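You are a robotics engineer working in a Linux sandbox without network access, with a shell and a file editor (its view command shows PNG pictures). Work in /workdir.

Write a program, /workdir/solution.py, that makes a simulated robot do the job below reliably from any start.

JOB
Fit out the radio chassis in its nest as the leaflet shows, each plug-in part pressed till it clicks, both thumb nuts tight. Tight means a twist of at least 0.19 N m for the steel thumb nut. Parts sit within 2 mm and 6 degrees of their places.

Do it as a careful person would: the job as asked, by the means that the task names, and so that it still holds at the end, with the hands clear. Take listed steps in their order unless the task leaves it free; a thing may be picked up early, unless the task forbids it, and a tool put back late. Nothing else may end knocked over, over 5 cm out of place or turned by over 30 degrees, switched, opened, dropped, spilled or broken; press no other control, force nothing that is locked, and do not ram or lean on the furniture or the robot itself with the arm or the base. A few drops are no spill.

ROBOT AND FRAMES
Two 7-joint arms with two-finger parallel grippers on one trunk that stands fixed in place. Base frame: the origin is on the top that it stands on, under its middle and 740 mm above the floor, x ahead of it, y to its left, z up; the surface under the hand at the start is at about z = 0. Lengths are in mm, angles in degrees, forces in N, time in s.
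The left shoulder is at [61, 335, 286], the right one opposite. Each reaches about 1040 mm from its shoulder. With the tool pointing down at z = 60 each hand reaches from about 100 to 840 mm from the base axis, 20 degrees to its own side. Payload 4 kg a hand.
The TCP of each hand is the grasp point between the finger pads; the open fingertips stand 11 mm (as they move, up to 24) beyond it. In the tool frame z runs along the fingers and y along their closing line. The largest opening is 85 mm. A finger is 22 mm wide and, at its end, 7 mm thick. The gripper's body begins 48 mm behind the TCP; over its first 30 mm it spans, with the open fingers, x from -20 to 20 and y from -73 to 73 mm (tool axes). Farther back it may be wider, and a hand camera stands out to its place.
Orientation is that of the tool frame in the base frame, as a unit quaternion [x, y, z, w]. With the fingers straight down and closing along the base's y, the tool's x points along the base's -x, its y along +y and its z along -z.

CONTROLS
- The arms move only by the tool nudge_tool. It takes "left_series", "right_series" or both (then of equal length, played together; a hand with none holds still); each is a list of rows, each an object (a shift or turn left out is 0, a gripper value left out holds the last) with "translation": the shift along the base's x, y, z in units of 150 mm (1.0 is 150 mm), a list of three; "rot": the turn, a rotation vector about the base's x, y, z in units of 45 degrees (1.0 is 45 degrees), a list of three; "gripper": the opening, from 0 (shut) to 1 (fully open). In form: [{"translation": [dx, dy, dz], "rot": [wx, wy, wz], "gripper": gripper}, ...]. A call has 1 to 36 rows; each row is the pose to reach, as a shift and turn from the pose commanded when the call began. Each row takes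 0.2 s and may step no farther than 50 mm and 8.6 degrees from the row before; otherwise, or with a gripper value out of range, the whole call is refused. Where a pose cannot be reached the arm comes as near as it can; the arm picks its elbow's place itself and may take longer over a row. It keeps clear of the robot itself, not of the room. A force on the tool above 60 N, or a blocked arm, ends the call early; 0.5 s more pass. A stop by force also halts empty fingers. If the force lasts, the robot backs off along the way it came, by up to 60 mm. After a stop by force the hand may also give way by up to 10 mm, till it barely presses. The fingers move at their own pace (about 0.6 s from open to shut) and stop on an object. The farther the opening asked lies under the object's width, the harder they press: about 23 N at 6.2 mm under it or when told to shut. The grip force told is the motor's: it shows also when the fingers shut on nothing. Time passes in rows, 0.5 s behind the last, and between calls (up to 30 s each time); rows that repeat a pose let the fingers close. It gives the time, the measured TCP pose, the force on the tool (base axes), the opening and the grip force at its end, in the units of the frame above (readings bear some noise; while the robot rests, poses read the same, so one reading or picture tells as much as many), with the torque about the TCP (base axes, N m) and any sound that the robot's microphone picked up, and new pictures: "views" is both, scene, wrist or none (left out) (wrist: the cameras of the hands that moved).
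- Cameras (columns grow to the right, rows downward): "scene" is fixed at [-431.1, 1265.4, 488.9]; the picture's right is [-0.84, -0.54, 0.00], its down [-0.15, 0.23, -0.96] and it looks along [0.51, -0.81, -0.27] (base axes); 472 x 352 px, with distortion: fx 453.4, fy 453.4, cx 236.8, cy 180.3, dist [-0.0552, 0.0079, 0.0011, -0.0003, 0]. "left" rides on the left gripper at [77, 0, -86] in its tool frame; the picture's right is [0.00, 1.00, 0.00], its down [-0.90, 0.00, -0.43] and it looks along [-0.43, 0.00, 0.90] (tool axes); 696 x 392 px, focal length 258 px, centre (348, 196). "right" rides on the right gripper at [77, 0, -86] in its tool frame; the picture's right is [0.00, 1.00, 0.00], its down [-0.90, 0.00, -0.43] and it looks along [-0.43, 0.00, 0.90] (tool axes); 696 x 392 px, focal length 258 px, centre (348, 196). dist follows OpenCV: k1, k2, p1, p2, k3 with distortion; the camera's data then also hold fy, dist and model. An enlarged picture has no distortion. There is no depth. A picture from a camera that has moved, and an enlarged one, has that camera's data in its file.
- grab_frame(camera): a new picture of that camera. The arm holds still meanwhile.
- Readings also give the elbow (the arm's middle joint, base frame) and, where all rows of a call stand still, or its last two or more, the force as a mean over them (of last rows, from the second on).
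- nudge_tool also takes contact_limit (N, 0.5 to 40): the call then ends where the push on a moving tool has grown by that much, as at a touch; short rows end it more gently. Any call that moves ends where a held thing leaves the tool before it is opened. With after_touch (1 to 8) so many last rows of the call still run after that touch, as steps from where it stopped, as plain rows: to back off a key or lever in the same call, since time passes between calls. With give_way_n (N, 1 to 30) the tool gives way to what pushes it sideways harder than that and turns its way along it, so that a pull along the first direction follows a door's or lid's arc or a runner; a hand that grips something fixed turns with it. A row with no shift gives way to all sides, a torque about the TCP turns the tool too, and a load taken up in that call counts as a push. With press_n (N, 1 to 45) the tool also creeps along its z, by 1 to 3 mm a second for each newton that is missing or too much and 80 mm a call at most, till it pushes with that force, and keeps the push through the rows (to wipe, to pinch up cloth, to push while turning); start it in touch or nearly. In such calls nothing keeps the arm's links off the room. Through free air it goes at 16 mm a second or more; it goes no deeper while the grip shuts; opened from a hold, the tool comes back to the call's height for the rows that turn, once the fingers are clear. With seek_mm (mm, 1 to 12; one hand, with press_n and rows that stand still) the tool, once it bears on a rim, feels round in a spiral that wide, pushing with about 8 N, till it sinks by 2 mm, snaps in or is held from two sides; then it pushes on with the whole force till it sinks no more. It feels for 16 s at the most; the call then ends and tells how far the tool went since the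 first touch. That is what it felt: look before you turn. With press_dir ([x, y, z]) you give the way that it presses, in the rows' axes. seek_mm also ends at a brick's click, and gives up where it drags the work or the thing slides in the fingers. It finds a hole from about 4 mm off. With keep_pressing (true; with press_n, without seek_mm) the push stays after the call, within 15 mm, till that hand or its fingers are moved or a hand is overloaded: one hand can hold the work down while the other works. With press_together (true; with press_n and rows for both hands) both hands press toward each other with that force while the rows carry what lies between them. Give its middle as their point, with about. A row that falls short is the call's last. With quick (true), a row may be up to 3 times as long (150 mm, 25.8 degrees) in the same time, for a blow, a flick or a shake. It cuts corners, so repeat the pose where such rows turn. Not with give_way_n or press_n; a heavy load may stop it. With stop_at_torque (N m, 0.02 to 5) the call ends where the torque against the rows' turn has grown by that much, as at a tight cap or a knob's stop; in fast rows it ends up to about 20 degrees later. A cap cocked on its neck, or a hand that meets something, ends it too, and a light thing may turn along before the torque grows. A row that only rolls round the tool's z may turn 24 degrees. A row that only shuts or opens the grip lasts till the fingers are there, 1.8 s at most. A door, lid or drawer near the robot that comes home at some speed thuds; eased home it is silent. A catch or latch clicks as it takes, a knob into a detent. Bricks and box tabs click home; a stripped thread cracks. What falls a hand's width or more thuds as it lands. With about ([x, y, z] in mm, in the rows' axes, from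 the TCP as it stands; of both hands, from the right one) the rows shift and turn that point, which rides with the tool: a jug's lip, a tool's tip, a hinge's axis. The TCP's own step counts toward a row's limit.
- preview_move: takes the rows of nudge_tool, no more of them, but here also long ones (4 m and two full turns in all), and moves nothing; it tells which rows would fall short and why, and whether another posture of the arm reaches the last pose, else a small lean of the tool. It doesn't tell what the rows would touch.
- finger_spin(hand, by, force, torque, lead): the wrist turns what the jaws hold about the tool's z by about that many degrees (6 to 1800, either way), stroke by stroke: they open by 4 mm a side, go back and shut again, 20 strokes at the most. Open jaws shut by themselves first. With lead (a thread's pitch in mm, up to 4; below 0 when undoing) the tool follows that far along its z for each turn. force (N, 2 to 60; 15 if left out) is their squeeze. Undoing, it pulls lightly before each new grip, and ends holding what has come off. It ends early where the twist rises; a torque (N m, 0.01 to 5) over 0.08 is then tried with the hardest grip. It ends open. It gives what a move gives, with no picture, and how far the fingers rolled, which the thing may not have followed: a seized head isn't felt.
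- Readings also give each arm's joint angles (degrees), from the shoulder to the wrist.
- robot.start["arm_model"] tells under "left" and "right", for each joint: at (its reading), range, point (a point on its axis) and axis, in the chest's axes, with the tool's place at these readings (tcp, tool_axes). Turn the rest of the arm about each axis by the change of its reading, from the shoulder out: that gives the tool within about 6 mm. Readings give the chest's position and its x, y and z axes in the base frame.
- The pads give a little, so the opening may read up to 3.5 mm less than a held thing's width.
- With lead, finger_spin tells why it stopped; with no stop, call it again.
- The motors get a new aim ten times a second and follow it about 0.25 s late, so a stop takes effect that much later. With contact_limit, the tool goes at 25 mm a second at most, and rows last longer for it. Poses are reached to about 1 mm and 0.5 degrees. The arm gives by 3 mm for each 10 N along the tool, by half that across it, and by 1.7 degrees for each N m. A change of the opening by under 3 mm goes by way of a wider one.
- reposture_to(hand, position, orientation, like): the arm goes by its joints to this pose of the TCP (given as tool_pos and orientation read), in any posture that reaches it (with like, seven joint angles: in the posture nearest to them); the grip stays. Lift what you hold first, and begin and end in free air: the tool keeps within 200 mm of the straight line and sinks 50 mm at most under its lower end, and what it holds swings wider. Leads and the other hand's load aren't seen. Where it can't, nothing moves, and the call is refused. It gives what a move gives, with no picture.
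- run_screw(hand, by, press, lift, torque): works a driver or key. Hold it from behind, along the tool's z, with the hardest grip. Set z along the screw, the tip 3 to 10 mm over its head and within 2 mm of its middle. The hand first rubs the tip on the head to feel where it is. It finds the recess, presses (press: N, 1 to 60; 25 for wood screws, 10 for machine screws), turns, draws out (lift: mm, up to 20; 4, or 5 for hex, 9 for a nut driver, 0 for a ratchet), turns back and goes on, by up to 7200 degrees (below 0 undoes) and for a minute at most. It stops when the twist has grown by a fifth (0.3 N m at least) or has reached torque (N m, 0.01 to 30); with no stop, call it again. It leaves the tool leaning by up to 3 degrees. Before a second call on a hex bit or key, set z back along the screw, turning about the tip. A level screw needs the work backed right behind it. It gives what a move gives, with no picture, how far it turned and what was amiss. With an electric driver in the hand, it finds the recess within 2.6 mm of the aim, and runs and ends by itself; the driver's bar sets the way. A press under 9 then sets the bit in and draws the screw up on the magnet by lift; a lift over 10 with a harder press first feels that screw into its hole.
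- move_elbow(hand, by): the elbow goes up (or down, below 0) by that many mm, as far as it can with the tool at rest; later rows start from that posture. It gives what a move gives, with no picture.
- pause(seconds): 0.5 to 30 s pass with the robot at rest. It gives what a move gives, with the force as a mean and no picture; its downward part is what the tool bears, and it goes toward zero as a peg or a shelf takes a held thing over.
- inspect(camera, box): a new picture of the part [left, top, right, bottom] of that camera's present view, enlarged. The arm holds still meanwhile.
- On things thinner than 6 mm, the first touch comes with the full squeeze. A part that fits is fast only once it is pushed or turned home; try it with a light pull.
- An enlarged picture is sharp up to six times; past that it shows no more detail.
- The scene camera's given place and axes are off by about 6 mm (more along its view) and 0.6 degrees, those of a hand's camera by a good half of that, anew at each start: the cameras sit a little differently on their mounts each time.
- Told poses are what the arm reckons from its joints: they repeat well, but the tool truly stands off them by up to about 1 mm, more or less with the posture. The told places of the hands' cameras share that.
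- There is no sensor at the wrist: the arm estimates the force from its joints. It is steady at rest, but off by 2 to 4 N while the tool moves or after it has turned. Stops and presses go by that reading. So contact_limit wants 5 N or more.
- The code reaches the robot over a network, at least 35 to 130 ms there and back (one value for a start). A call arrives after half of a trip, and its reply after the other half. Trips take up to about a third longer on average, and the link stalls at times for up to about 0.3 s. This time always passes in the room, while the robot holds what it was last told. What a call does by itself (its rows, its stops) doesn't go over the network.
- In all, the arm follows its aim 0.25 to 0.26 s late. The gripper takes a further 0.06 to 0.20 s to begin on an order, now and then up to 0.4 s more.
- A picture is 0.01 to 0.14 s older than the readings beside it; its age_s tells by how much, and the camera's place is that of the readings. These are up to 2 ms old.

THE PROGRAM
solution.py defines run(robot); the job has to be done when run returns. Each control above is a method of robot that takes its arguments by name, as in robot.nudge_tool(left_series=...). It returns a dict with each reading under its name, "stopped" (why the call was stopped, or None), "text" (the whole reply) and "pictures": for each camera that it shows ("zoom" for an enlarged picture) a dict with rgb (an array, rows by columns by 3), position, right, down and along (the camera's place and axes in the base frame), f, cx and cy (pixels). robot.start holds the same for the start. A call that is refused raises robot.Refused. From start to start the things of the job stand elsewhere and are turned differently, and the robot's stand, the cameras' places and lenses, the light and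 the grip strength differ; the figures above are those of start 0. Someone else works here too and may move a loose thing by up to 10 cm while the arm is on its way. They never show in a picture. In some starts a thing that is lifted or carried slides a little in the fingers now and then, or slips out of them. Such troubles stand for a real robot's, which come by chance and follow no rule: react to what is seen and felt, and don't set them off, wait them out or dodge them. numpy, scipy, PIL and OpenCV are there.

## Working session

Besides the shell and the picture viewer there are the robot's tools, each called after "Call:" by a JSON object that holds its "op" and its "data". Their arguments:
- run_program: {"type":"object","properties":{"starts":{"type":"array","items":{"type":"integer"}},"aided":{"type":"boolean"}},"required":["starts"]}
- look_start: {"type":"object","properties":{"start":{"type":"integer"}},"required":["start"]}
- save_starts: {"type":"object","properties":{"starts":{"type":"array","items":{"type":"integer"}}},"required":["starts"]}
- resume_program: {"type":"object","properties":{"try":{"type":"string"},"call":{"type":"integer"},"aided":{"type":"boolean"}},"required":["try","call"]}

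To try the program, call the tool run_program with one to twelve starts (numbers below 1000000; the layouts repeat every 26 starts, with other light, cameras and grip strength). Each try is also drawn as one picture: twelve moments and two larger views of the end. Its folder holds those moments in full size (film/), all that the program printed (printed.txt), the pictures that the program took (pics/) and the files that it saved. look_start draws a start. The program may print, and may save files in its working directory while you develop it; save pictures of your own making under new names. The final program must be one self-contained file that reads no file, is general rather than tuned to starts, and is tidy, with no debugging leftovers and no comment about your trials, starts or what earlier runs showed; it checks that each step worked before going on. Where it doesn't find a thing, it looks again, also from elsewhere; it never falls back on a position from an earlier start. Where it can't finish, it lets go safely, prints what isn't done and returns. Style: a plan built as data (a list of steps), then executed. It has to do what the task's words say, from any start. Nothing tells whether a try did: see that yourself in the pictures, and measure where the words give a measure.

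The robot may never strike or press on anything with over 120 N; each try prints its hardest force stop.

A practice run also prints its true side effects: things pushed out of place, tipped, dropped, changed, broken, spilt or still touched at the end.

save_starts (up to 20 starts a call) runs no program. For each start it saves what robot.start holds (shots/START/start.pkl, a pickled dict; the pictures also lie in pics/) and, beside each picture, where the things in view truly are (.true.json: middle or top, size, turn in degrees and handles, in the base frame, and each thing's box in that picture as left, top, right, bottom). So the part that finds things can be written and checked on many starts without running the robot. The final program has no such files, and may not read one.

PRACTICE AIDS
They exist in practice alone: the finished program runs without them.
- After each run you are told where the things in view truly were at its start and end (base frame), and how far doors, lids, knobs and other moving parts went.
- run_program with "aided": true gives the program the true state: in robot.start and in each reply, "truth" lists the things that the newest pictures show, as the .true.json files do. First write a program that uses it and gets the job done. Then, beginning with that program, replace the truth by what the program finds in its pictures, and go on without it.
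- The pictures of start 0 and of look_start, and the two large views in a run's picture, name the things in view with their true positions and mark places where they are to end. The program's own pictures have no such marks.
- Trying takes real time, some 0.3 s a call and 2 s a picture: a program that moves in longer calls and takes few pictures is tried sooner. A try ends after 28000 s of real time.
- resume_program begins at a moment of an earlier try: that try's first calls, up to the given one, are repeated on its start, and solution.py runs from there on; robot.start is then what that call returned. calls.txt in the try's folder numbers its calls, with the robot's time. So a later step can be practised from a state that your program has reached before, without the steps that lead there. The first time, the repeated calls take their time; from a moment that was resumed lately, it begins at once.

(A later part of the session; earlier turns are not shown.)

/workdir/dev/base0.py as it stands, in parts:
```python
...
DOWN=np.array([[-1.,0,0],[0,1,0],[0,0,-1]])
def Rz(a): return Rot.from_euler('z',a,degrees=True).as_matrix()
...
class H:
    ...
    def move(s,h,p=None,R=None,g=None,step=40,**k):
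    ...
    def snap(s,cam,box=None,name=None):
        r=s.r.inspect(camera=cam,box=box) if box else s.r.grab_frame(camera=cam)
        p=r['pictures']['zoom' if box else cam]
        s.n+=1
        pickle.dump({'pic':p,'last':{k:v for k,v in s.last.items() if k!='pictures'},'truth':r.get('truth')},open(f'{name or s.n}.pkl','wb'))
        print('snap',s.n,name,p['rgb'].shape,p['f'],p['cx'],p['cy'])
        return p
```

Call:
{"op": "run_program", "data": {"starts": [0], "aided": true}}

```text
start 0: the program ran to its end; ended at 10 s after 21 calls; force stops 0; side effects: none; picture: runs/004_start0/film.png
truly, at the start (base frame, mm): green main board middle [275.0, 349.0, 24.0], turned -14.0 degrees; white spacer middle [429.0, 195.0, 16.0], turned 52.0 degrees; white spacer middle [427.0, 317.0, 16.0], turned -9.0 degrees; hold-down bridge middle [365.0, -30.0, 8.0], turned 12.0 degrees; brown power connector middle [482.0, 457.0, 12.0], turned 123.0 degrees; grey speaker connector middle [577.0, 477.0, 12.0], turned 27.0 degrees; yellow phone connector middle [325.0, 542.0, 12.0], turned -85.0 degrees; blue wireless module middle [280.0, 36.0, 15.0], turned -54.0 degrees; black heat sink middle [84.0, 65.0, 13.0], turned 137.0 degrees; orange relay middle [175.0, -109.0, 11.0], turned 96.0 degrees; orange relay middle [499.0, -301.0, 11.0], turned -111.0 degrees; red blade fuse middle [481.0, -195.0, 10.0], turned 114.0 degrees; steel thumb nut middle [442.0, 89.0, 9.0], turned -176.0 degrees; steel thumb nut middle [485.0, -72.0, 9.0], turned -1.0 degrees; leaflet middle [610.0, 206.0, 133.0], turned -94.0 degrees
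truly, at the end (base frame, mm): green main board middle [275.0, 349.0, 24.0], turned -14.0 degrees; white spacer middle [429.0, 195.0, 16.0], turned 52.0 degrees; white spacer middle [427.0, 317.0, 16.0], turned -9.0 degrees; hold-down bridge middle [365.0, -30.0, 8.0], turned 12.0 degrees; brown power connector middle [482.0, 457.0, 12.0], turned 123.0 degrees; grey speaker connector middle [577.0, 477.0, 12.0], turned 27.0 degrees; yellow phone connector middle [325.0, 542.0, 12.0], turned -85.0 degrees; blue wireless module middle [280.0, 36.0, 15.0], turned -54.0 degrees; black heat sink middle [84.0, 65.0, 13.0], turned 137.0 degrees; orange relay middle [175.0, -109.0, 11.0], turned 96.0 degrees; orange relay middle [499.0, -301.0, 11.0], turned -111.0 degrees; red blade fuse middle [481.0, -195.0, 10.0], turned 114.0 degrees; steel thumb nut middle [442.0, 89.0, 9.0], turned -176.0 degrees; steel thumb nut middle [485.0, -72.0, 9.0], turned -1.0 degrees; leaflet middle [610.0, 206.0, 133.0], turned -94.0 degrees
.0, 14.0, 24.0], 'yaw': -85.0, 'tilt': 0, 'foot_top_z': [0.0, 24.0]}, {'name': 'blue wireless module', 'centre': [280.0, 36.0, 15.0], 'size': [28.0, 13.0, 30.0], 'yaw': -54.0, 'tilt': 0, 'foot_top_z': [0.0, 30.0]}, {'name': 'black heat sink', 'centre': [84.0, 65.0, 13.0], 'size': [40.0, 20.0, 26.0], 'yaw': 137.0, 'tilt': 0, 'foot_top_z': [0.0, 26.0]}, {'name': 'orange relay', 'centre': [175.0, -109.0, 11.0], 'size': [15.0, 15.0, 22.0], 'yaw': 96.0, 'tilt': 0, 'foot_top_z': [0.0, 22.0]}, {'name': 'orange relay', 'centre': [499.0, -301.0, 11.0], 'size': [15.0, 15.0, 22.0], 'yaw': -111.0, 'tilt': 0, 'foot_top_z': [0.0, 22.0]}, {'name': 'red blade fuse', 'centre': [481.0, -195.0, 10.0], 'size': [19.0, 5.0, 19.0], 'yaw': 114.0, 'tilt': 0, 'foot_top_z': [0.0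, 19.0]}, {'name': 'steel thumb nut', 'centre': [442.0, 89.0, 9.0], 'size': [25.0, 25.0, 17.0], 'yaw': -176.0, 'tilt': 0, 'foot_top_z': [0.0, 17.0]}, {'name': 'steel thumb nut', 'centre': [485.0, -72.0, 9.0], 'size': [25.0, 25.0, 17.0], 'yaw': -1.0, 'tilt': 0, 'foot_top_z': [0.0, 17.0]}, {'name': 'leaflet', 'centre': [610.0, 206.0, 133.0], 'size': [420.0, 193.0, 265.0], 'yaw': -94.0, 'tilt': 0, 'foot_top_z': [0.0, 265.0]}]
right -> [ 380. -200.  360.] got [379.6, -199.6, 360.1] [27.1, 4.3, 5.8, 92.2, -0.5, 83.5, 158.7] F [2.0, 0.7, 1.0] w 85.1 None
left -> [430. 215. 260.] got [429.4, 215.4, 259.8] [104.9, 42.3, 123.4, 135.1, -66.9, 49.8, -123.4] F [2.3, 0.5, 0.1] w 85.1 None
snap 1 None (392, 696, 3) 257.7 348.0 196.0
snap 2 None (392, 696, 3) 1010.1 896.8 689.9
snap 3 None (392, 696, 3) 1010.1 504.8 689.9
snap 4 None (392, 696, 3) 1010.1 112.8 689.9
snap 5 None (392, 696, 3) 1010.1 -279.2 689.9
snap 6 None (392, 696, 3) 1010.1 896.8 337.1
snap 7 None (392, 696, 3) 1010.1 504.8 337.1
snap 8 None (392, 696, 3) 1010.1 112.8 337.1
snap 9 None (392, 696, 3) 1010.1 -279.2 337.1
snap 10 None (392, 696, 3) 1010.1 896.8 -15.7
snap 11 None (392, 696, 3) 1010.1 504.8 -15.7
snap 12 None (392, 696, 3) 1010.1 112.8 -15.7
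snap 13 None (392, 696, 3) 1010.1 -279.2 -15.7
left -> [330. 350. 200.] got [330.0, 349.9, 201.0] [68.9, 30.6, 104.1, 126.9, -33.3, 65.6, -127.4] F [1.1, -0.3, 0.6] w 85.1 None
taken
dict_keys(['stopped', 'text', 'taken', 'truth', 'pictures'])
snap 14 None (392, 696, 3) 459.1 344.4 313.6
left -> [330. 160. 200.] got [330.2, 160.1, 199.1] [93.3, 46.4, 104.3, 119.7, -45.5, 79.3, -152.3] F [0.4, 0.1, -0.5] w 85.1 None
snap 15 None (392, 696, 3) 257.7 348.0 196.0
snap 16 None (392, 696, 3) 420.9 344.7 287.5
```

```bash
cd /workdir/runs/004_start0; ls . pics film; cat calls.txt | head -30
```

```text
.:
1.pkl
10.pkl
11.pkl
12.pkl
13.pkl
14.pkl
15.pkl
16.pkl
2.pkl
3.pkl
4.pkl
5.pkl
6.pkl
7.pkl
8.pkl
9.pkl
calls.txt
film
film.png
pics
printed.txt
solution.py

film:
00_0s.png
01_0s.png
02_0s.png
03_5s.png
04_5s.png
05_5s.png
06_5s.png
07_5s.png
08_5s.png
09_10s.png
10_10s.png
11_10s.png

pics:
000_left.json
000_left.png
000_right.json
000_right.png
000_scene.json
000_scene.png
004_left.json
004_left.png
005_zoom.json
005_zoom.png
006_zoom.json
006_zoom.png
007_zoom.json
007_zoom.png
008_zoom.json
008_zoom.png
009_zoom.json
009_zoom.png
010_zoom.json
010_zoom.png
011_zoom.json
011_zoom.png
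012_zoom.json
012_zoom.png
013_zoom.json
013_zoom.png
014_zoom.json
014_zoom.png
015_zoom.json
015_zoom.png
016_zoom.json
016_zoom.png
018_left.json
018_left.png
019_zoom.json
019_zoom.png
021_left.json
021_left.png
022_zoom.json
022_zoom.png
1 1.8 s nudge_tool
2 5.1 s nudge_tool
3 5.1 s grab_frame
4 5.2 s inspect
5 5.3 s inspect
6 5.4 s inspect
7 5.4 s inspect
8 5.5 s inspect
9 5.5 s inspect
10 5.6 s inspect
11 5.7 s inspect
12 5.8 s inspect
13 5.8 s inspect
14 5.9 s inspect
15 6.0 s inspect
16 7.8 s nudge_tool
17 7.8 s grab_frame
18 7.9 s inspect
19 9.7 s nudge_tool
20 9.7 s grab_frame
21 9.8 s inspect
```

View /workdir/runs/004_start0/film.png

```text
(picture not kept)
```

```bash
cd /workdir/runs/004_start0; python3 - <<'E'
import pickle,numpy as np,cv2
f=1010.1
W=int(696*f/257.7);Hh=int(392*f/257.7)
p=pickle.load(open('1.pkl','rb'))['pic']
big=cv2.resize(p['rgb'],(W,Hh))
for i in range(2,14):
    p=pickle.load(open(f'{i}.pkl','rb'))['pic']
    x=int(round(W/2-p['cx']));y=int(round(Hh/2-p['cy']))
    big[y:y+392,x:x+696]=p['rgb']
cv2.imwrite('/workdir/pics/leaf.png',big[::-1,::-1,::-1][200:,400:2400])
E
```

```text
(no output)
```

View /workdir/pics/leaf.png

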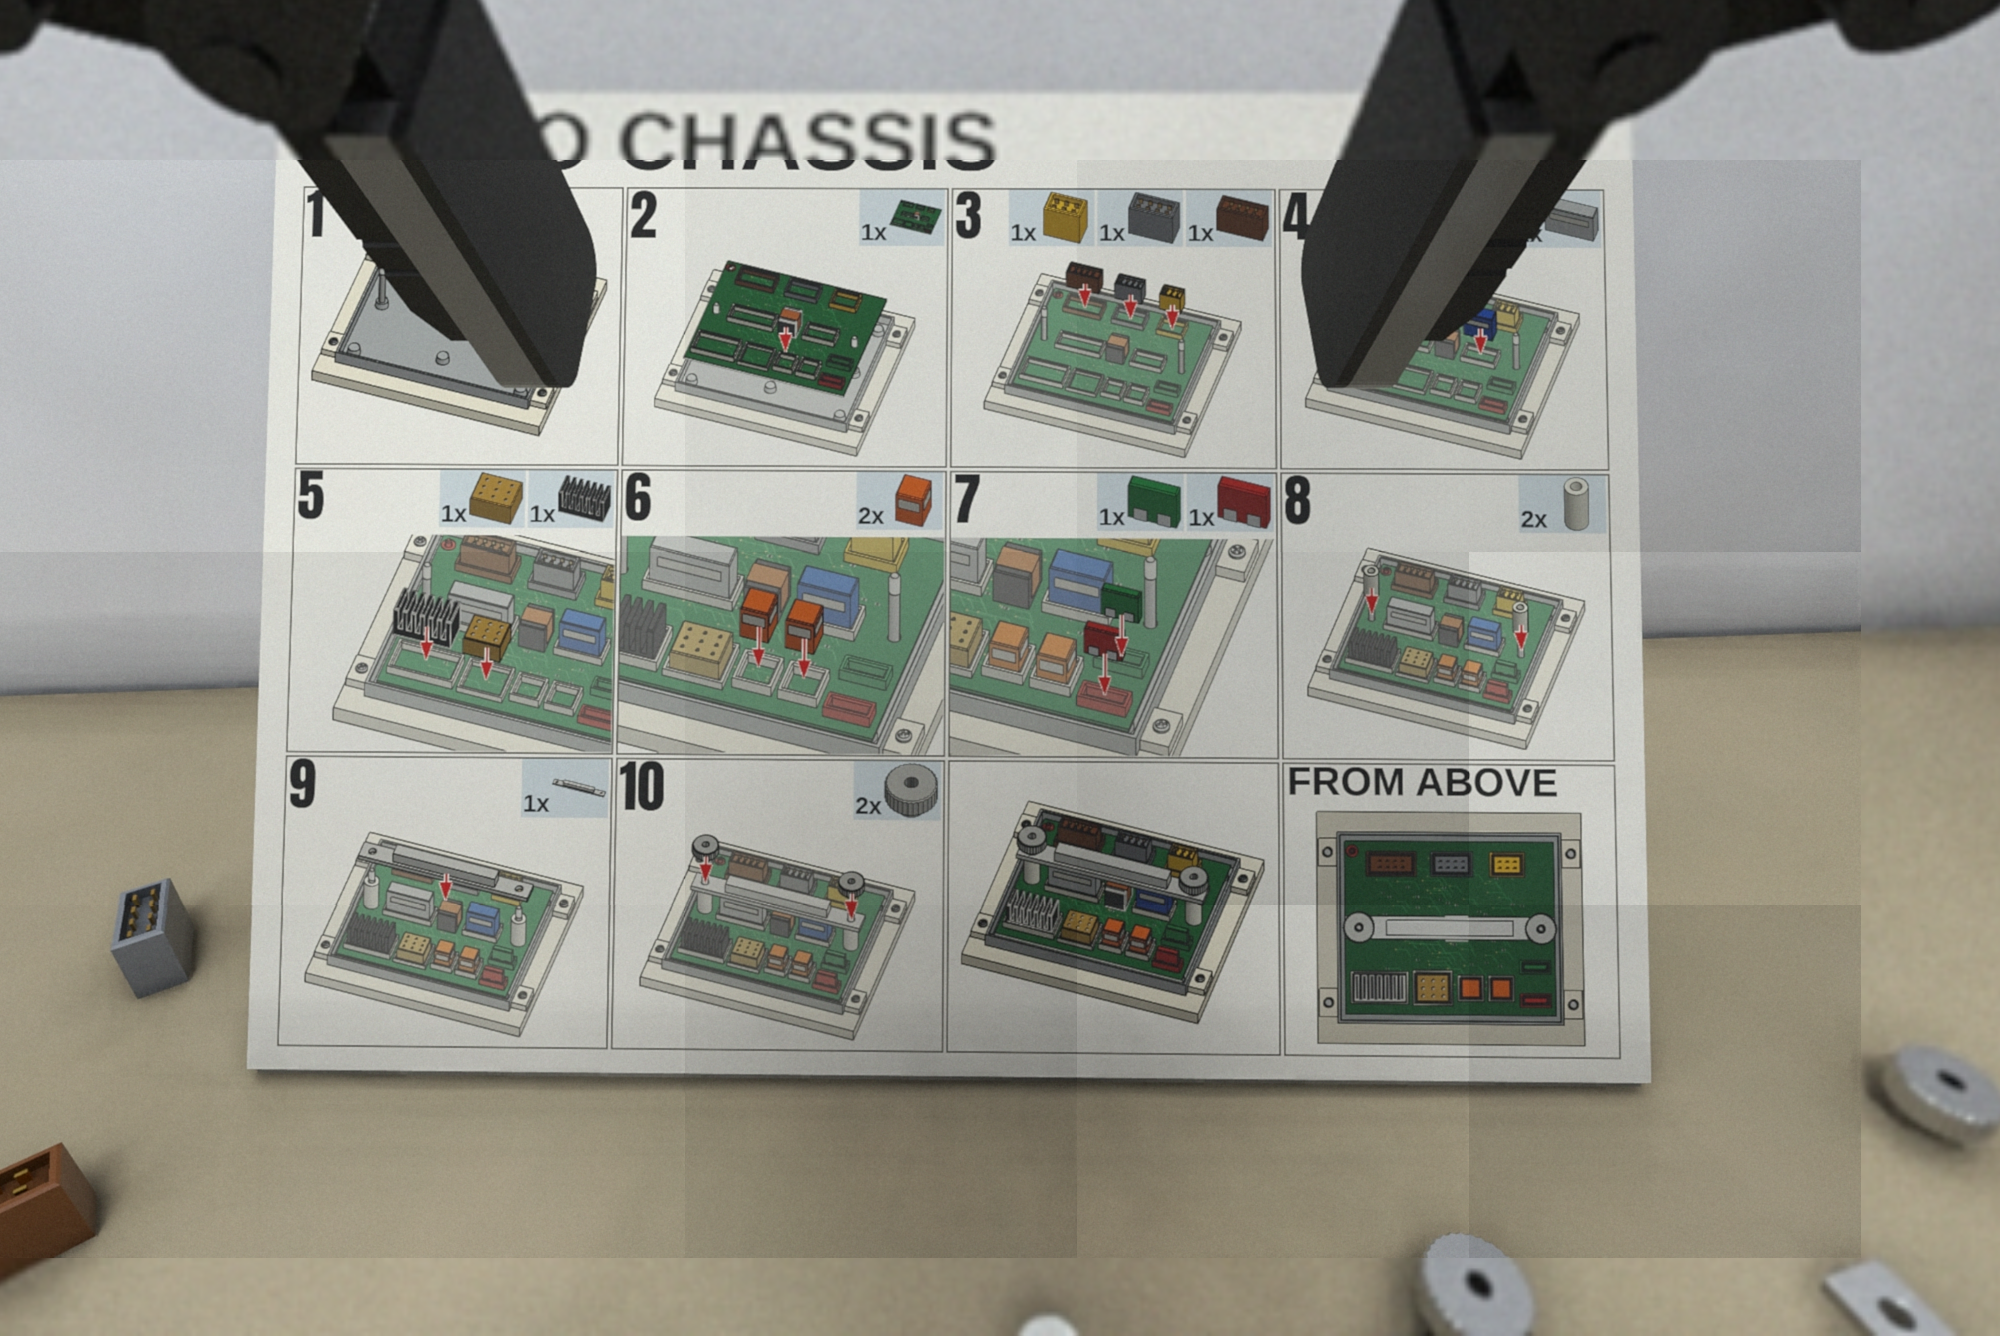

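View /workdir/runs/004_start0/pics/019_zoom.png

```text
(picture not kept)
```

View /workdir/runs/004_start0/pics/022_zoom.png

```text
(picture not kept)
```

```bash
cd /workdir; python3 - <<'E'
import pickle,numpy as np,json
for s in list(range(30))+[52,53]:
    st=pickle.load(open(f'shots/{s}/start.pkl','rb'))
    print(s,[(c,p['rgb'].shape[:2],p['f'],p['cx'],p['cy'],'dist' in p) for c,p in st['pictures'].items()],st['left_joint angles'],st['right_joint angles'])
P=[]
for s in range(26):
    for t in json.load(open(f'shots/{s}/pics/000_scene.true.json'))['things']:
        P.append((s,t['name'],t['centre'],t['tilt'],t['foot_top_z']))
print([p for p in P if p[3]!=0 or (p[4][0]!=0)])
import cv2
im=np.full((900,1700,3),255,np.uint8)
for s,n,c,_,_ in P:
    col=(0,0,255) if 'board' in n else (255,0,255) if 'leaf' in n else (0,160,0) if 'spacer' in n or 'connector' in n else (255,0,0)
    cv2.circle(im,(int(850-c[1]),int(700-c[0])),4,col,-1)
for y in(330,-330,0): cv2.circle(im,(850-y,700-(60 if y else 0)),46,(0,0,0),1)
cv2.imwrite('pics/scatter.png',im)
E
pip list 2>/dev/null; which gcc g++ cc; free -g
```

```text
0 [('scene', (352, 472), 453.4, 236.8, 180.3, True), ('right', (392, 696), 257.7, 348.0, 196.0, False), ('left', (392, 696), 257.7, 348.0, 196.0, False)] [14.3, 25.6, 56.0, 73.2, -21.1, 91.5, -141.6] [45.0, 18.3, 0.3, 73.8, -0.1, 87.9, 135.3]
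1 [('scene', (352, 472), 453.4, 236.8, 180.3, True), ('right', (392, 696), 257.7, 348.0, 196.0, False), ('left', (392, 696), 257.7, 348.0, 196.0, False)] [135.0, -38.9, 75.7, 97.8, 37.6, 92.6, 119.0] [0.2, 21.6, -36.6, 92.0, 13.4, 70.9, 140.6]
2 [('scene', (352, 472), 373.2, 236.8, 180.3, True), ('right', (392, 696), 257.7, 348.0, 196.0, False), ('left', (392, 696), 257.7, 348.0, 196.0, False)] [24.6, 21.6, 47.7, 87.9, -16.2, 77.7, -155.5] [41.7, 18.8, -3.2, 85.6, 1.1, 75.5, 135.0]
3 [('scene', (352, 472), 424.2, 236.8, 180.3, True), ('right', (392, 696), 257.7, 348.0, 196.0, False), ('left', (392, 696), 257.7, 348.0, 196.0, False)] [-41.7, 27.0, -89.2, 89.1, 27.0, 90.4, 132.9] [-20.2, 29.4, -53.6, 85.0, 23.9, 77.6, 144.9]
4 [('scene', (352, 472), 394.7, 236.8, 180.3, True), ('right', (392, 696), 257.7, 348.0, 196.0, False), ('left', (392, 696), 257.7, 348.0, 196.0, False)] [38.5, 29.9, -2.8, 54.2, 1.4, 95.9, 139.3] [-12.0, 10.6, 28.1, 85.2, -5.0, 85.5, -139.9]
5 [('scene', (352, 472), 436.7, 236.8, 180.3, True), ('right', (392, 696), 257.7, 348.0, 196.0, False), ('left', (392, 696), 257.7, 348.0, 196.0, False)] [-13.3, 16.9, -45.5, 94.2, 12.4, 74.1, 145.7] [-7.7, 19.6, -44.1, 90.5, 13.9, 75.6, 141.8]
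6 [('scene', (352, 472), 427.3, 236.8, 180.3, True), ('right', (392, 696), 257.7, 348.0, 196.0, False), ('left', (392, 696), 257.7, 348.0, 196.0, False)] [24.6, 28.9, 63.9, 77.0, -25.8, 89.3, -143.5] [42.1, 19.0, -3.7, 81.1, 1.2, 79.9, 134.2]
7 [('scene', (352, 472), 446.0, 236.8, 180.3, True), ('right', (392, 696), 257.7, 348.0, 196.0, False), ('left', (392, 696), 257.7, 348.0, 196.0, False)] [36.8, 29.8, 62.3, 85.6, -26.6, 80.5, -153.2] [14.0, 9.6, -27.0, 84.8, 4.3, 86.6, 139.2]
8 [('scene', (352, 472), 453.4, 236.8, 180.3, True), ('right', (392, 696), 257.7, 348.0, 196.0, False), ('left', (392, 696), 257.7, 348.0, 196.0, False)] [130.9, -41.0, 88.5, 97.7, 41.2, 85.1, 132.9] [25.0, 26.7, -15.7, 79.2, 7.2, 75.1, 138.9]
9 [('scene', (352, 472), 375.1, 236.8, 180.3, True), ('right', (392, 696), 257.7, 348.0, 196.0, False), ('left', (392, 696), 257.7, 348.0, 196.0, False)] [50.5, 37.1, 10.0, 51.4, -5.9, 91.7, 137.2] [1.1, 15.2, 40.8, 80.3, -9.8, 88.2, -141.1]
10 [('scene', (352, 472), 386.9, 236.8, 180.3, True), ('right', (392, 696), 257.7, 348.0, 196.0, False), ('left', (392, 696), 257.7, 348.0, 196.0, False)] [34.6, 31.0, -11.8, 53.0, 6.0, 96.5, 135.9] [13.3, 18.0, 49.7, 87.3, -13.9, 81.0, -142.9]
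11 [('scene', (352, 472), 453.4, 236.8, 180.3, True), ('right', (392, 696), 257.7, 348.0, 196.0, False), ('left', (392, 696), 257.7, 348.0, 196.0, False)] [-41.3, 27.5, -70.4, 91.1, 26.2, 79.9, 148.4] [36.7, 17.4, -8.3, 85.6, 2.5, 77.3, 134.8]
12 [('scene', (352, 472), 369.1, 236.8, 180.3, True), ('right', (392, 696), 257.7, 348.0, 196.0, False), ('left', (392, 696), 257.7, 348.0, 196.0, False)] [26.9, 12.6, -15.8, 83.7, 3.4, 84.1, 137.3] [-42.1, 28.4, -77.7, 81.4, 27.8, 91.8, 147.0]
13 [('scene', (352, 472), 453.4, 236.8, 180.3, True), ('right', (392, 696), 257.7, 348.0, 196.0, False), ('left', (392, 696), 257.7, 348.0, 196.0, False)] [-47.2, 33.5, -99.3, 95.8, 33.1, 90.2, 126.3] [3.7, 21.7, -36.7, 82.4, 13.1, 80.0, 139.3]
14 [('scene', (352, 472), 366.8, 236.8, 180.3, True), ('right', (392, 696), 257.7, 348.0, 196.0, False), ('left', (392, 696), 257.7, 348.0, 196.0, False)] [44.9, 36.4, 0.4, 42.8, -0.2, 100.8, 135.3] [-2.3, 19.4, 42.5, 78.8, -13.0, 86.7, -136.1]
15 [('scene', (352, 472), 404.5, 236.8, 180.3, True), ('right', (392, 696), 257.7, 348.0, 196.0, False), ('left', (392, 696), 257.7, 348.0, 196.0, False)] [-5.2, 22.8, 34.7, 82.9, -13.0, 78.5, -139.5] [43.5, 19.2, -2.0, 80.6, 0.7, 80.2, 134.4]
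16 [('scene', (352, 472), 453.4, 236.8, 180.3, True), ('right', (392, 696), 257.7, 348.0, 196.0, False), ('left', (392, 696), 257.7, 348.0, 196.0, False)] [34.5, 43.2, -5.4, 44.5, 3.7, 92.4, 141.7] [-19.7, 13.0, 21.7, 84.4, -4.8, 83.6, -138.5]
17 [('scene', (352, 472), 359.5, 236.8, 180.3, True), ('right', (392, 696), 257.7, 348.0, 196.0, False), ('left', (392, 696), 257.7, 348.0, 196.0, False)] [1.6, 8.0, 34.8, 97.4, -4.5, 76.1, -145.8] [44.4, 20.9, -1.5, 85.3, 0.5, 73.8, 134.0]
18 [('scene', (352, 472), 453.4, 236.8, 180.3, True), ('right', (392, 696), 257.7, 348.0, 196.0, False), ('left', (392, 696), 257.7, 348.0, 196.0, False)] [-2.9, 9.0, 25.4, 89.7, -3.8, 82.2, -151.4] [53.1, 27.1, 1.6, 61.6, -0.7, 91.2, 128.3]
19 [('scene', (352, 472), 423.8, 236.8, 180.3, True), ('right', (392, 696), 257.7, 348.0, 196.0, False), ('left', (392, 696), 257.7, 348.0, 196.0, False)] [136.7, -38.1, 76.2, 94.5, 37.0, 94.9, 119.6] [0.3, 21.9, -37.7, 90.1, 13.8, 72.7, 139.8]
20 [('scene', (352, 472), 396.8, 236.8, 180.3, True), ('right', (392, 696), 257.7, 348.0, 196.0, False), ('left', (392, 696), 257.7, 348.0, 196.0, False)] [14.6, 15.4, 31.8, 85.0, -8.1, 81.8, -162.7] [40.8, 17.9, -4.4, 80.7, 1.3, 81.4, 134.8]
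21 [('scene', (352, 472), 453.4, 236.8, 180.3, True), ('right', (392, 696), 257.7, 348.0, 196.0, False), ('left', (392, 696), 257.7, 348.0, 196.0, False)] [0.8, 17.6, -35.0, 80.0, 10.0, 85.5, 144.6] [-108.5, -39.9, -64.2, 97.1, -36.1, 100.4, -136.8]
22 [('scene', (352, 472), 383.1, 236.8, 180.3, True), ('right', (392, 696), 257.7, 348.0, 196.0, False), ('left', (392, 696), 257.7, 348.0, 196.0, False)] [-13.9, 8.5, -35.3, 93.8, 5.0, 79.3, 157.9] [-3.5, 16.9, -39.2, 79.6, 10.6, 87.2, 145.0]
23 [('scene', (352, 472), 368.3, 236.8, 180.3, True), ('right', (392, 696), 257.7, 348.0, 196.0, False), ('left', (392, 696), 257.7, 348.0, 196.0, False)] [9.7, 10.1, 29.5, 93.1, -5.0, 78.2, -159.6] [47.7, 23.1, -0.6, 76.9, 0.2, 80.0, 131.4]
24 [('scene', (352, 472), 416.5, 236.8, 180.3, True), ('right', (392, 696), 257.7, 348.0, 196.0, False), ('left', (392, 696), 257.7, 348.0, 196.0, False)] [118.8, -44.0, 71.6, 96.3, 41.7, 98.0, 133.4] [21.0, 22.4, -16.7, 77.4, 6.4, 81.1, 142.4]
25 [('scene', (352, 472), 420.3, 236.8, 180.3, True), ('right', (392, 696), 257.7, 348.0, 196.0, False), ('left', (392, 696), 257.7, 348.0, 196.0, False)] [45.8, 35.8, 3.6, 43.8, -2.1, 100.4, 136.7] [13.1, 9.4, 43.3, 96.6, -6.6, 76.6, -148.6]
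26 [('scene', (352, 472), 407.5, 236.8, 180.3, True), ('right', (392, 696), 257.7, 348.0, 196.0, False), ('left', (392, 696), 257.7, 348.0, 196.0, False)] [32.7, 18.2, 61.3, 83.3, -15.9, 87.8, -152.0] [43.5, 17.3, -0.5, 73.9, 0.1, 88.8, 135.9]
27 [('scene', (352, 472), 453.4, 236.8, 180.3, True), ('right', (392, 696), 257.7, 348.0, 196.0, False), ('left', (392, 696), 257.7, 348.0, 196.0, False)] [41.2, 26.0, 65.9, 80.0, -23.6, 88.8, -157.2] [27.8, 13.5, -15.4, 86.2, 3.7, 80.7, 136.6]
28 [('scene', (352, 472), 379.9, 236.8, 180.3, True), ('right', (392, 696), 257.7, 348.0, 196.0, False), ('left', (392, 696), 257.7, 348.0, 196.0, False)] [6.2, 14.6, 30.5, 91.7, -7.6, 75.8, -154.6] [33.7, 15.6, -10.3, 86.2, 2.7, 78.4, 135.9]
29 [('scene', (352, 472), 396.8, 236.8, 180.3, True), ('right', (392, 696), 257.7, 348.0, 196.0, False), ('left', (392, 696), 257.7, 348.0, 196.0, False)] [-6.0, 16.2, -38.2, 89.4, 10.1, 77.9, 146.5] [-8.6, 17.8, -45.6, 81.4, 12.5, 86.2, 143.8]
52 [('scene', (352, 472), 351.4, 236.8, 180.3, True), ('right', (392, 696), 257.7, 348.0, 196.0, False), ('left', (392, 696), 257.7, 348.0, 196.0, False)] [14.8, 19.6, 42.8, 92.4, -13.8, 73.4, -149.6] [47.9, 21.6, 1.1, 76.5, -0.4, 81.9, 133.2]
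53 [('scene', (352, 472), 451.1, 236.8, 180.3, True), ('right', (392, 696), 257.7, 348.0, 196.0, False), ('left', (392, 696), 257.7, 348.0, 196.0, False)] [-13.0, 10.4, -37.4, 92.4, 6.4, 79.4, 154.9] [21.7, 10.8, -19.3, 88.9, 3.6, 80.8, 138.8]
[(0, 'green main board', [275.0, 349.0, 24.0], 0, [12.0, 36.0]), (1, 'green main board', [292.0, 382.0, 24.0], 0, [12.0, 36.0]), (2, 'green main board', [292.0, 382.0, 24.0], 0, [12.0, 36.0]), (3, 'green main board', [292.0, 354.0, 24.0], 0, [12.0, 36.0]), (4, 'green main board', [222.0, 71.0, 24.0], 0, [12.0, 36.0]), (5, 'green main board', [242.0, 332.0, 24.0], 0, [12.0, 36.0]), (7, 'green main board', [364.0, 358.0, 22.0], 6, [0.0, 44.0]), (8, 'green main board', [201.0, 486.0, 19.0], 6, [0.0, 38.0]), (9, 'green main board', [206.0, 48.0, 23.0], 6, [4.0, 42.0]), (10, 'green main board', [192.0, 232.0, 24.0], 0, [12.0, 36.0]), (12, 'green main board', [234.0, 194.0, 24.0], 0, [12.0, 36.0]), (13, 'green main board', [358.0, 405.0, 23.0], 7, [0.0, 46.0]), (15, 'green main board', [292.0, 382.0, 24.0], 0, [12.0, 36.0]), (16, 'green main board', [197.0, -16.0, 23.0], 6, [1.0, 45.0]), (17, 'green main board', [320.0, 351.0, 23.0], 6, [3.0, 42.0]), (18, 'green main board', [340.0, 382.0, 24.0], 0, [12.0, 36.0]), (19, 'green main board', [248.0, 408.0, 24.0], 0, [12.0, 36.0]), (20, 'green main board', [316.0, 384.0, 24.0], 0, [12.0, 36.0]), (22, 'green main board', [245.0, 353.0, 24.0], 0, [12.0, 36.0]), (23, 'green main board', [242.0, 332.0, 24.0], 0, [12.0, 36.0]), (24, 'green main board', [268.0, 338.0, 24.0], 0, [12.0, 36.0]), (25, 'green main board', [264.0, 184.0, 22.0], 8, [0.0, 43.0])]
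               total        used        free      shared  buff/cache   available
Mem:               3           0           3           0           0           3
Swap:              0           0           0which: no gcc in (/usr/local/sbin:/usr/local/bin:/usr/sbin:/usr/bin:/sbin:/bin)
which: no g++ in (/usr/local/sbin:/usr/local/bin:/usr/sbin:/usr/bin:/sbin:/bin)
which: no cc in (/usr/local/sbin:/usr/local/bin:/usr/sbin:/usr/bin:/sbin:/bin)
```

View /workdir/pics/scatter.png

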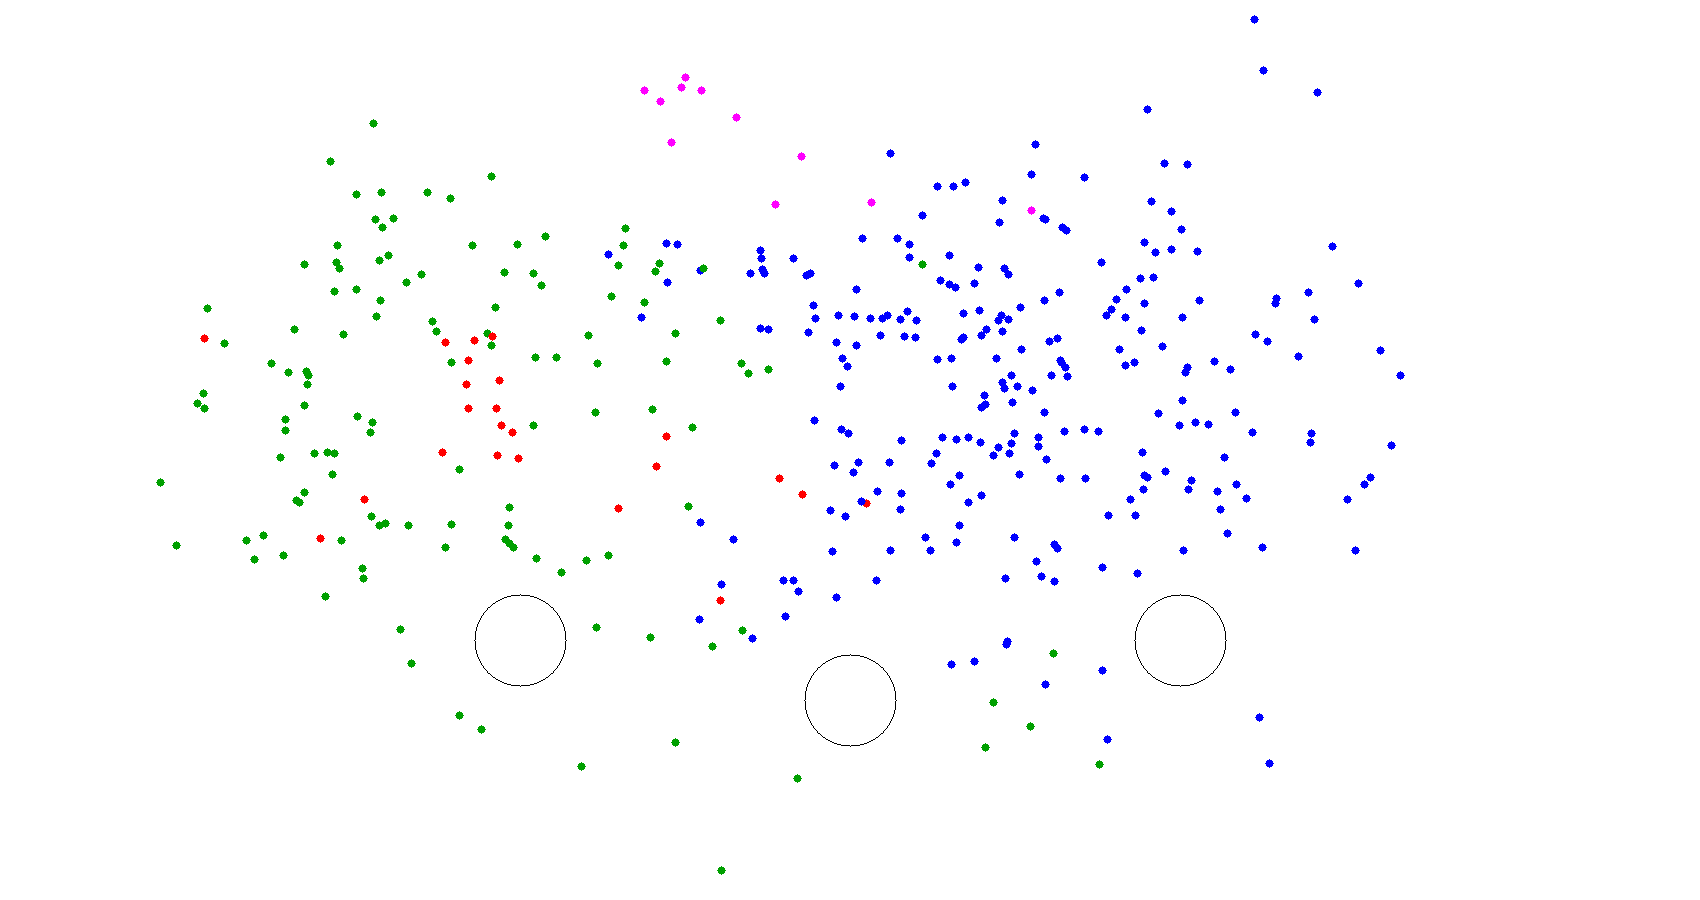

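View /workdir/pics/m1.png

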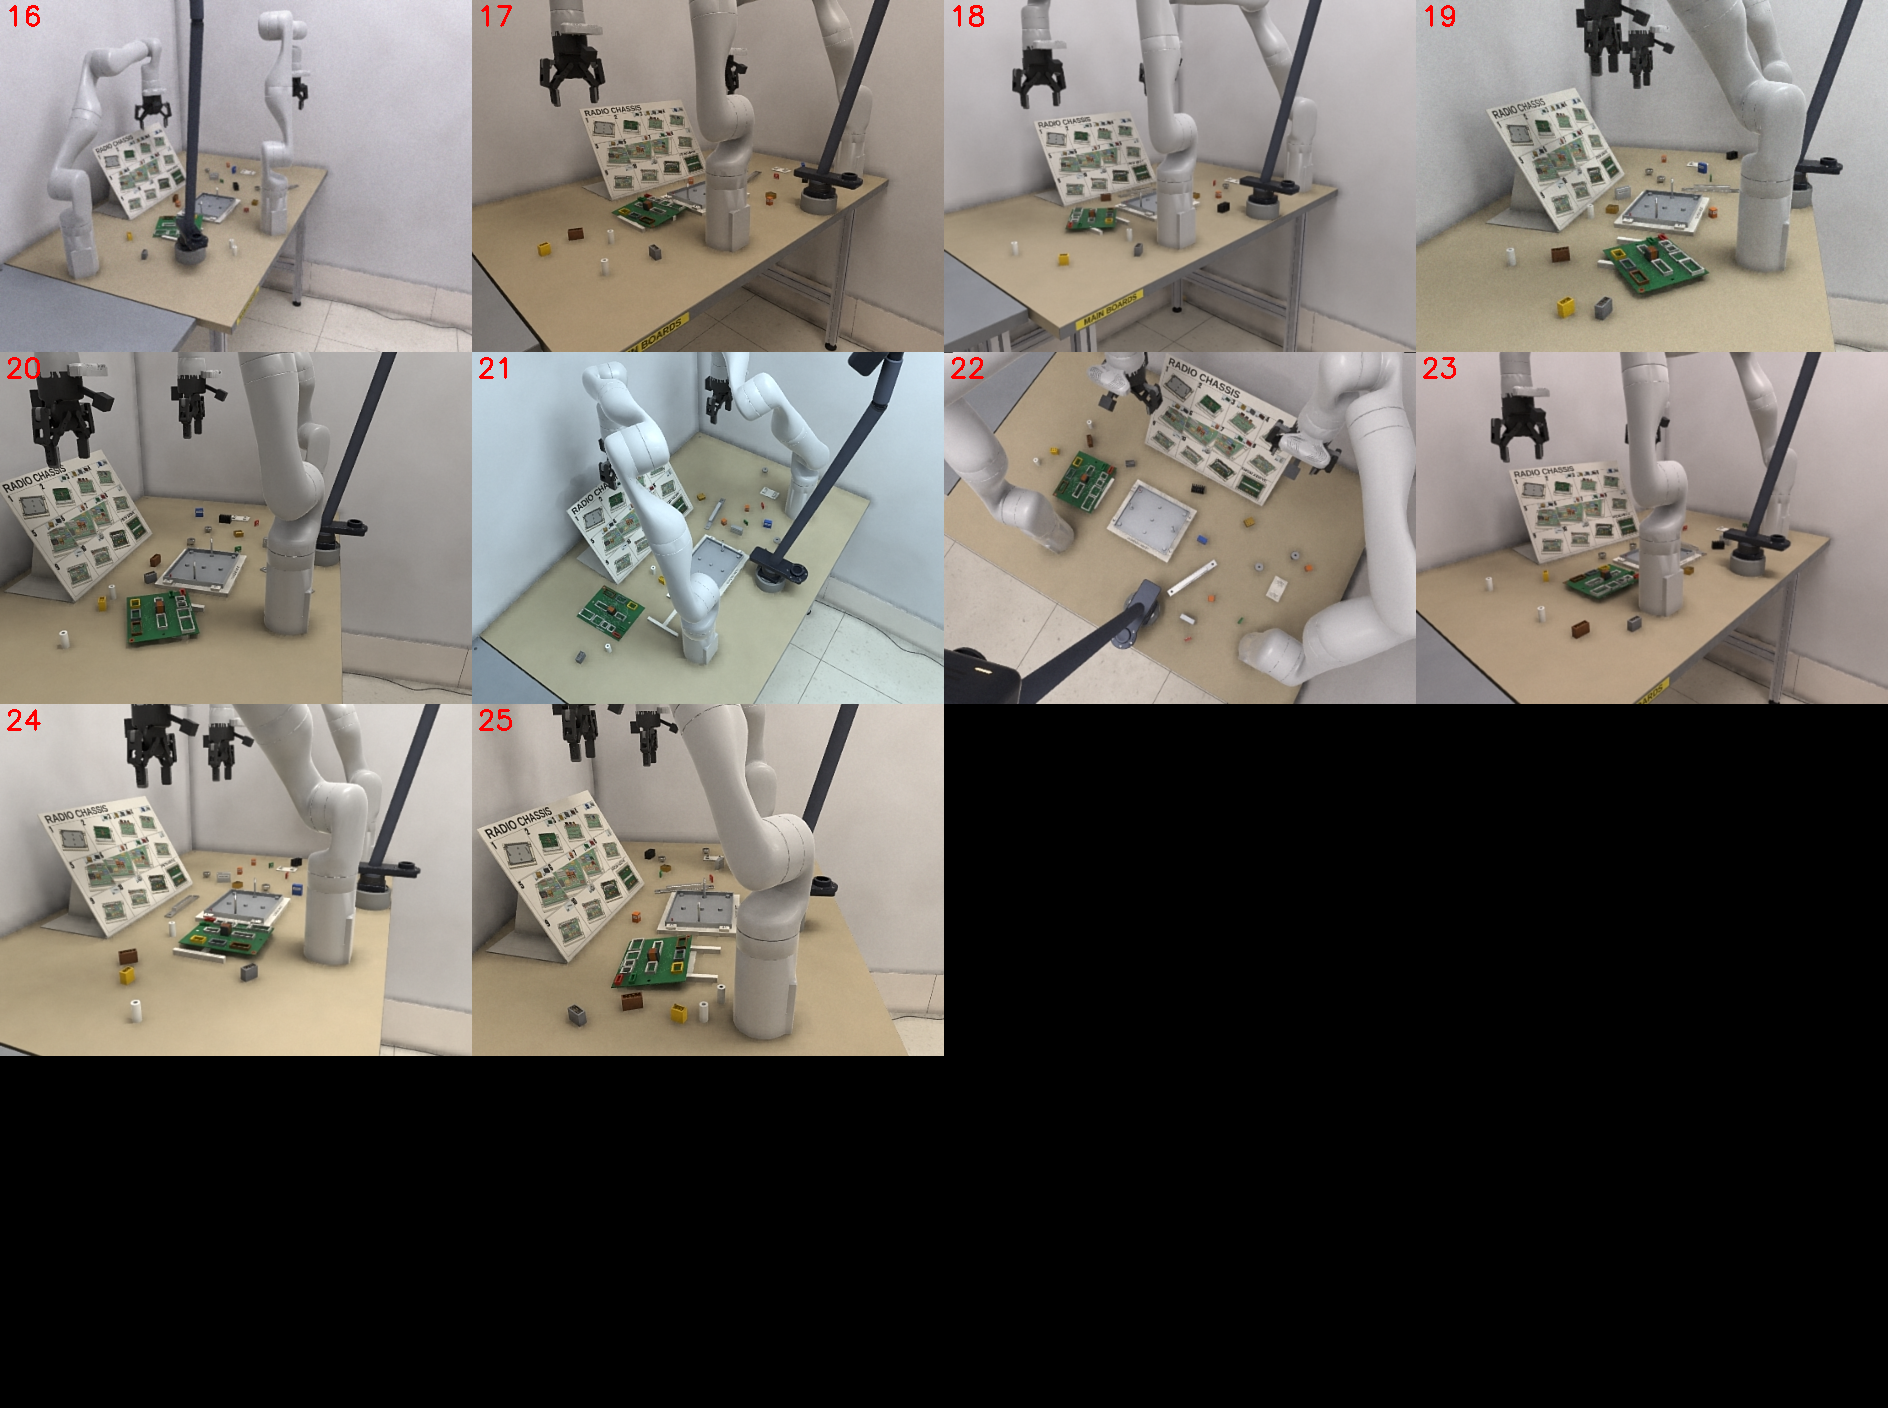

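```bash
cd /workdir; cat > dev/e2.py <<'E'
def proj(p,X):
    d=np.array(X)-p['position']; z=d@p['along']
    return p['cx']+p['f']*(d@p['right'])/z,p['cy']+p['f']*(d@p['down'])/z,z
def run(robot):
    h=H(robot)
    T=robot.start['truth']
    r=robot.preview_move(right_series=[{'translation':[-2,0,-1],'rot':[0,0,1]},{'translation':[-2.5,-1,-1],'rot':[0,0,3]}])
    print(r)
    r=robot.preview_move(right_series=[{'translation':[0,0,-1],'rot':[0,0,0.2]}])
    print(r)
    def shoot(hand,tag,names):
        p=h.snap(hand,name=f'{tag}_full')
        for i,t in enumerate(T+[{'name':'plate','centre':[275,-255,5]}]):
            if not any(n in t['name'] for n in names): continue
            u,v,z=proj(p,t['centre'])
            if z>0 and 20<u<676 and 15<v<230 and z<330:
                w=116 if 'bridge' not in t['name'] else 260
                hh=w*392/696
                x0=min(max(0,u-w/2),696-w);y0=min(max(0,v-hh/2),392-hh)
                h.snap(hand,[x0,y0,x0+w,y0+hh],name=f"{tag}_{t['name'].replace(' ','_')}_{i}")
    Rn=['tuner','wireless','sink','can','relay','fuse','nut','bridge','plate']
    h.move('right',[450,-120,110]);shoot('right','a',Rn)
    h.move('right',[330,-280,90]);shoot('right','b',Rn)
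    h.move('right',[240,-130,90]);shoot('right','c',Rn)
    h.move('right',[420,-230,100],Rz(-90)@DOWN);shoot('right','d',Rn)
    Ln=['spacer','connector']
    h.move('left',[380,520,330]);
    h.move('left',[360,520,100]);shoot('left','e',Ln)
    h.move('left',[370,230,130]);shoot('left','f',Ln)
    print(h.last['text'])
E
cat dev/base0.py dev/e2.py > solution.py
```

```text
(no output)
```

Call:
{"op": "run_program", "data": {"starts": [1], "aided": true}}

```text
start 1: the program ran to its end; ended at 19 s after 30 calls; force stops 0; side effects: none; picture: runs/005_start1/film.png
truly, at the start (base frame, mm): green main board middle [292.0, 382.0, 24.0], turned -90.0 degrees; white spacer middle [398.0, 206.0, 16.0], turned -45.0 degrees; white spacer middle [142.0, 314.0, 16.0], turned 118.0 degrees; hold-down bridge middle [355.0, -6.0, 8.0], turned 57.0 degrees; brown power connector middle [438.0, 514.0, 12.0], turned 165.0 degrees; grey speaker connector middle [155.0, 674.0, 12.0], turned 178.0 degrees; yellow phone connector middle [316.0, 543.0, 12.0], turned -50.0 degrees; silver tuner middle [400.0, -349.0, 15.0], turned 82.0 degrees; blue wireless module middle [547.0, -40.0, 15.0], turned 112.0 degrees; black heat sink middle [526.0, -181.0, 13.0], turned 53.0 degrees; gold shield can middle [456.0, -59.0, 8.0], turned -85.0 degrees; orange relay middle [253.0, -148.0, 11.0], turned 19.0 degrees; orange relay middle [385.0, -256.0, 11.0], turned -78.0 degrees; green blade fuse middle [247.0, -86.0, 10.0], turned 30.0 degrees; steel thumb nut middle [150.0, -333.0, 9.0], turned -136.0 degrees; steel thumb nut middle [393.0, -170.0, 9.0], turned -5.0 degrees
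truly, at the end (base frame, mm): green main board middle [292.0, 382.0, 24.0], turned -90.0 degrees; white spacer middle [398.0, 206.0, 16.0], turned -45.0 degrees; white spacer middle [142.0, 314.0, 16.0], turned 118.0 degrees; hold-down bridge middle [355.0, -6.0, 8.0], turned 57.0 degrees; brown power connector middle [438.0, 514.0, 12.0], turned 165.0 degrees; grey speaker connector middle [155.0, 674.0, 12.0], turned 178.0 degrees; yellow phone connector middle [316.0, 543.0, 12.0], turned -50.0 degrees; silver tuner middle [400.0, -349.0, 15.0], turned 82.0 degrees; blue wireless module middle [547.0, -40.0, 15.0], turned 112.0 degrees; black heat sink middle [526.0, -181.0, 13.0], turned 53.0 degrees; gold shield can middle [456.0, -59.0, 8.0], turned -85.0 degrees; orange relay middle [253.0, -148.0, 11.0], turned 19.0 degrees; orange relay middle [385.0, -256.0, 11.0], turned -78.0 degrees; steel thumb nut middle [150.0, -333.0, 9.0], turned -136.0 degrees; steel thumb nut middle [393.0, -170.0, 9.0], turned -5.0 degrees; leaflet middle [556.0, 223.0, 133.0], turned -89.0 degrees
a_steel_thumb_nut_15 (392, 696, 3) 1544.5 794.5 742.0
right -> [ 330. -280.   90.] got [329.5, -280.9, 90.3] [-14.7, 22.6, -31.3, 134.5, 25.0, 28.1, 143.1] F [0.1, 0.3, -1.5] w 85.1 None
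snap 6 b_full (392, 696, 3) 257.7 348.0 196.0
snap 7 b_orange_relay_11 (392, 696, 3) 1546.1 -1012.2 931.3
snap 8 b_plate_16 (392, 696, 3) 1546.1 117.0 701.5
right -> [ 240. -130.   90.] got [240.0, -129.6, 90.1] [23.6, 22.1, -30.6, 135.2, 24.5, 27.7, 105.7] F [-0.6, 1.0, -0.4] w 85.1 None
snap 9 c_full (392, 696, 3) 257.7 348.0 196.0
snap 10 c_orange_relay_11 (392, 696, 3) 1544.5 505.0 116.3
snap 11 c_green_blade_fuse_13 (392, 696, 3) 1546.1 -8.4 163.9
right -> [ 420. -230.  100.] got [421.0, -230.0, 99.3] [11.0, 26.9, -5.7, 116.7, 4.3, 36.7, 70.3] F [-3.5, -2.6, 0.1] w 85.1 None
snap 12 d_full (392, 696, 3) 257.7 348.0 196.0
snap 13 d_black_heat_sink_9 (392, 696, 3) 1546.1 -617.4 639.1
snap 14 d_orange_relay_11 (392, 696, 3) 1544.5 2008.3 975.8
snap 15 d_orange_relay_12 (392, 696, 3) 1546.1 622.2 54.1
snap 16 d_steel_thumb_nut_15 (392, 696, 3) 1546.1 606.6 749.5
snap 17 d_plate_16 (392, 696, 3) 1546.1 1434.6 83.5
left -> [380. 520. 330.] got [379.3, 520.4, 329.6] [98.3, -54.0, 64.2, 94.3, 49.9, 107.8, 152.4] F [-0.5, -2.9, -0.5] w 85.1 None
left -> [360. 520. 100.] got [360.2, 519.7, 100.1] [97.3, -72.7, 81.8, 122.2, 71.1, 87.5, 139.7] F [-0.4, -2.2, 2.4] w 85.1 None
snap 18 e_full (392, 696, 3) 257.7 348.0 196.0
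snap 19 e_yellow_phone_connector_6 (392, 696, 3) 1546.1 133.2 609.1
left -> [370. 230. 130.] got [370.2, 229.2, 130.6] [142.9, -57.9, 85.8, 125.1, 61.0, 75.3, 94.6] F [0.1, -0.5, 0.2] w 85.1 None
snap 20 f_full (392, 696, 3) 257.7 348.0 196.0
snap 21 f_white_spacer_1 (392, 696, 3) 1546.1 506.4 142.3
t: 18.3
left_tool_pos: [370.2, 229.2, 130.6]
left_orientation: [0.0, 1.0, 0.0, 0.001]
left_contact_force: [0.1, -0.5, 0.2]
left_ft_torque: [0.19, -0.1, -0.09]
left_grip_width: 85.1
left_grip_force: 0.1
left_joint angles: [142.9, -57.9, 85.8, 125.1, 61.0, 75.3, 94.6]
left_elbow: [348.9, 534.0, 515.1]
right_tool_pos: [420.9, -230.0, 99.6]
right_orientation: [0.707, 0.707, -0.001, -0.001]
right_contact_force: [-3.7, -4.0, 0.0]
right_ft_torque: [0.42, -0.28, 0.08]
right_grip_width: 85.1
right_grip_force: 0.1
right_joint angles: [11.0, 26.9, -5.7, 116.8, 4.3, 36.6, 70.4]
right_elbow: [247.3, -299.1, 660.9]
left joints allow a turn about the tool's z of: [100.0, -330.0]
chest position: [0.1, 0.0, 285.7]
chest axes: [[1.0, -0.0001, 0.0], [0.0001, 1.0, 0.0], [0.0, 0.0, 1.0]]
```

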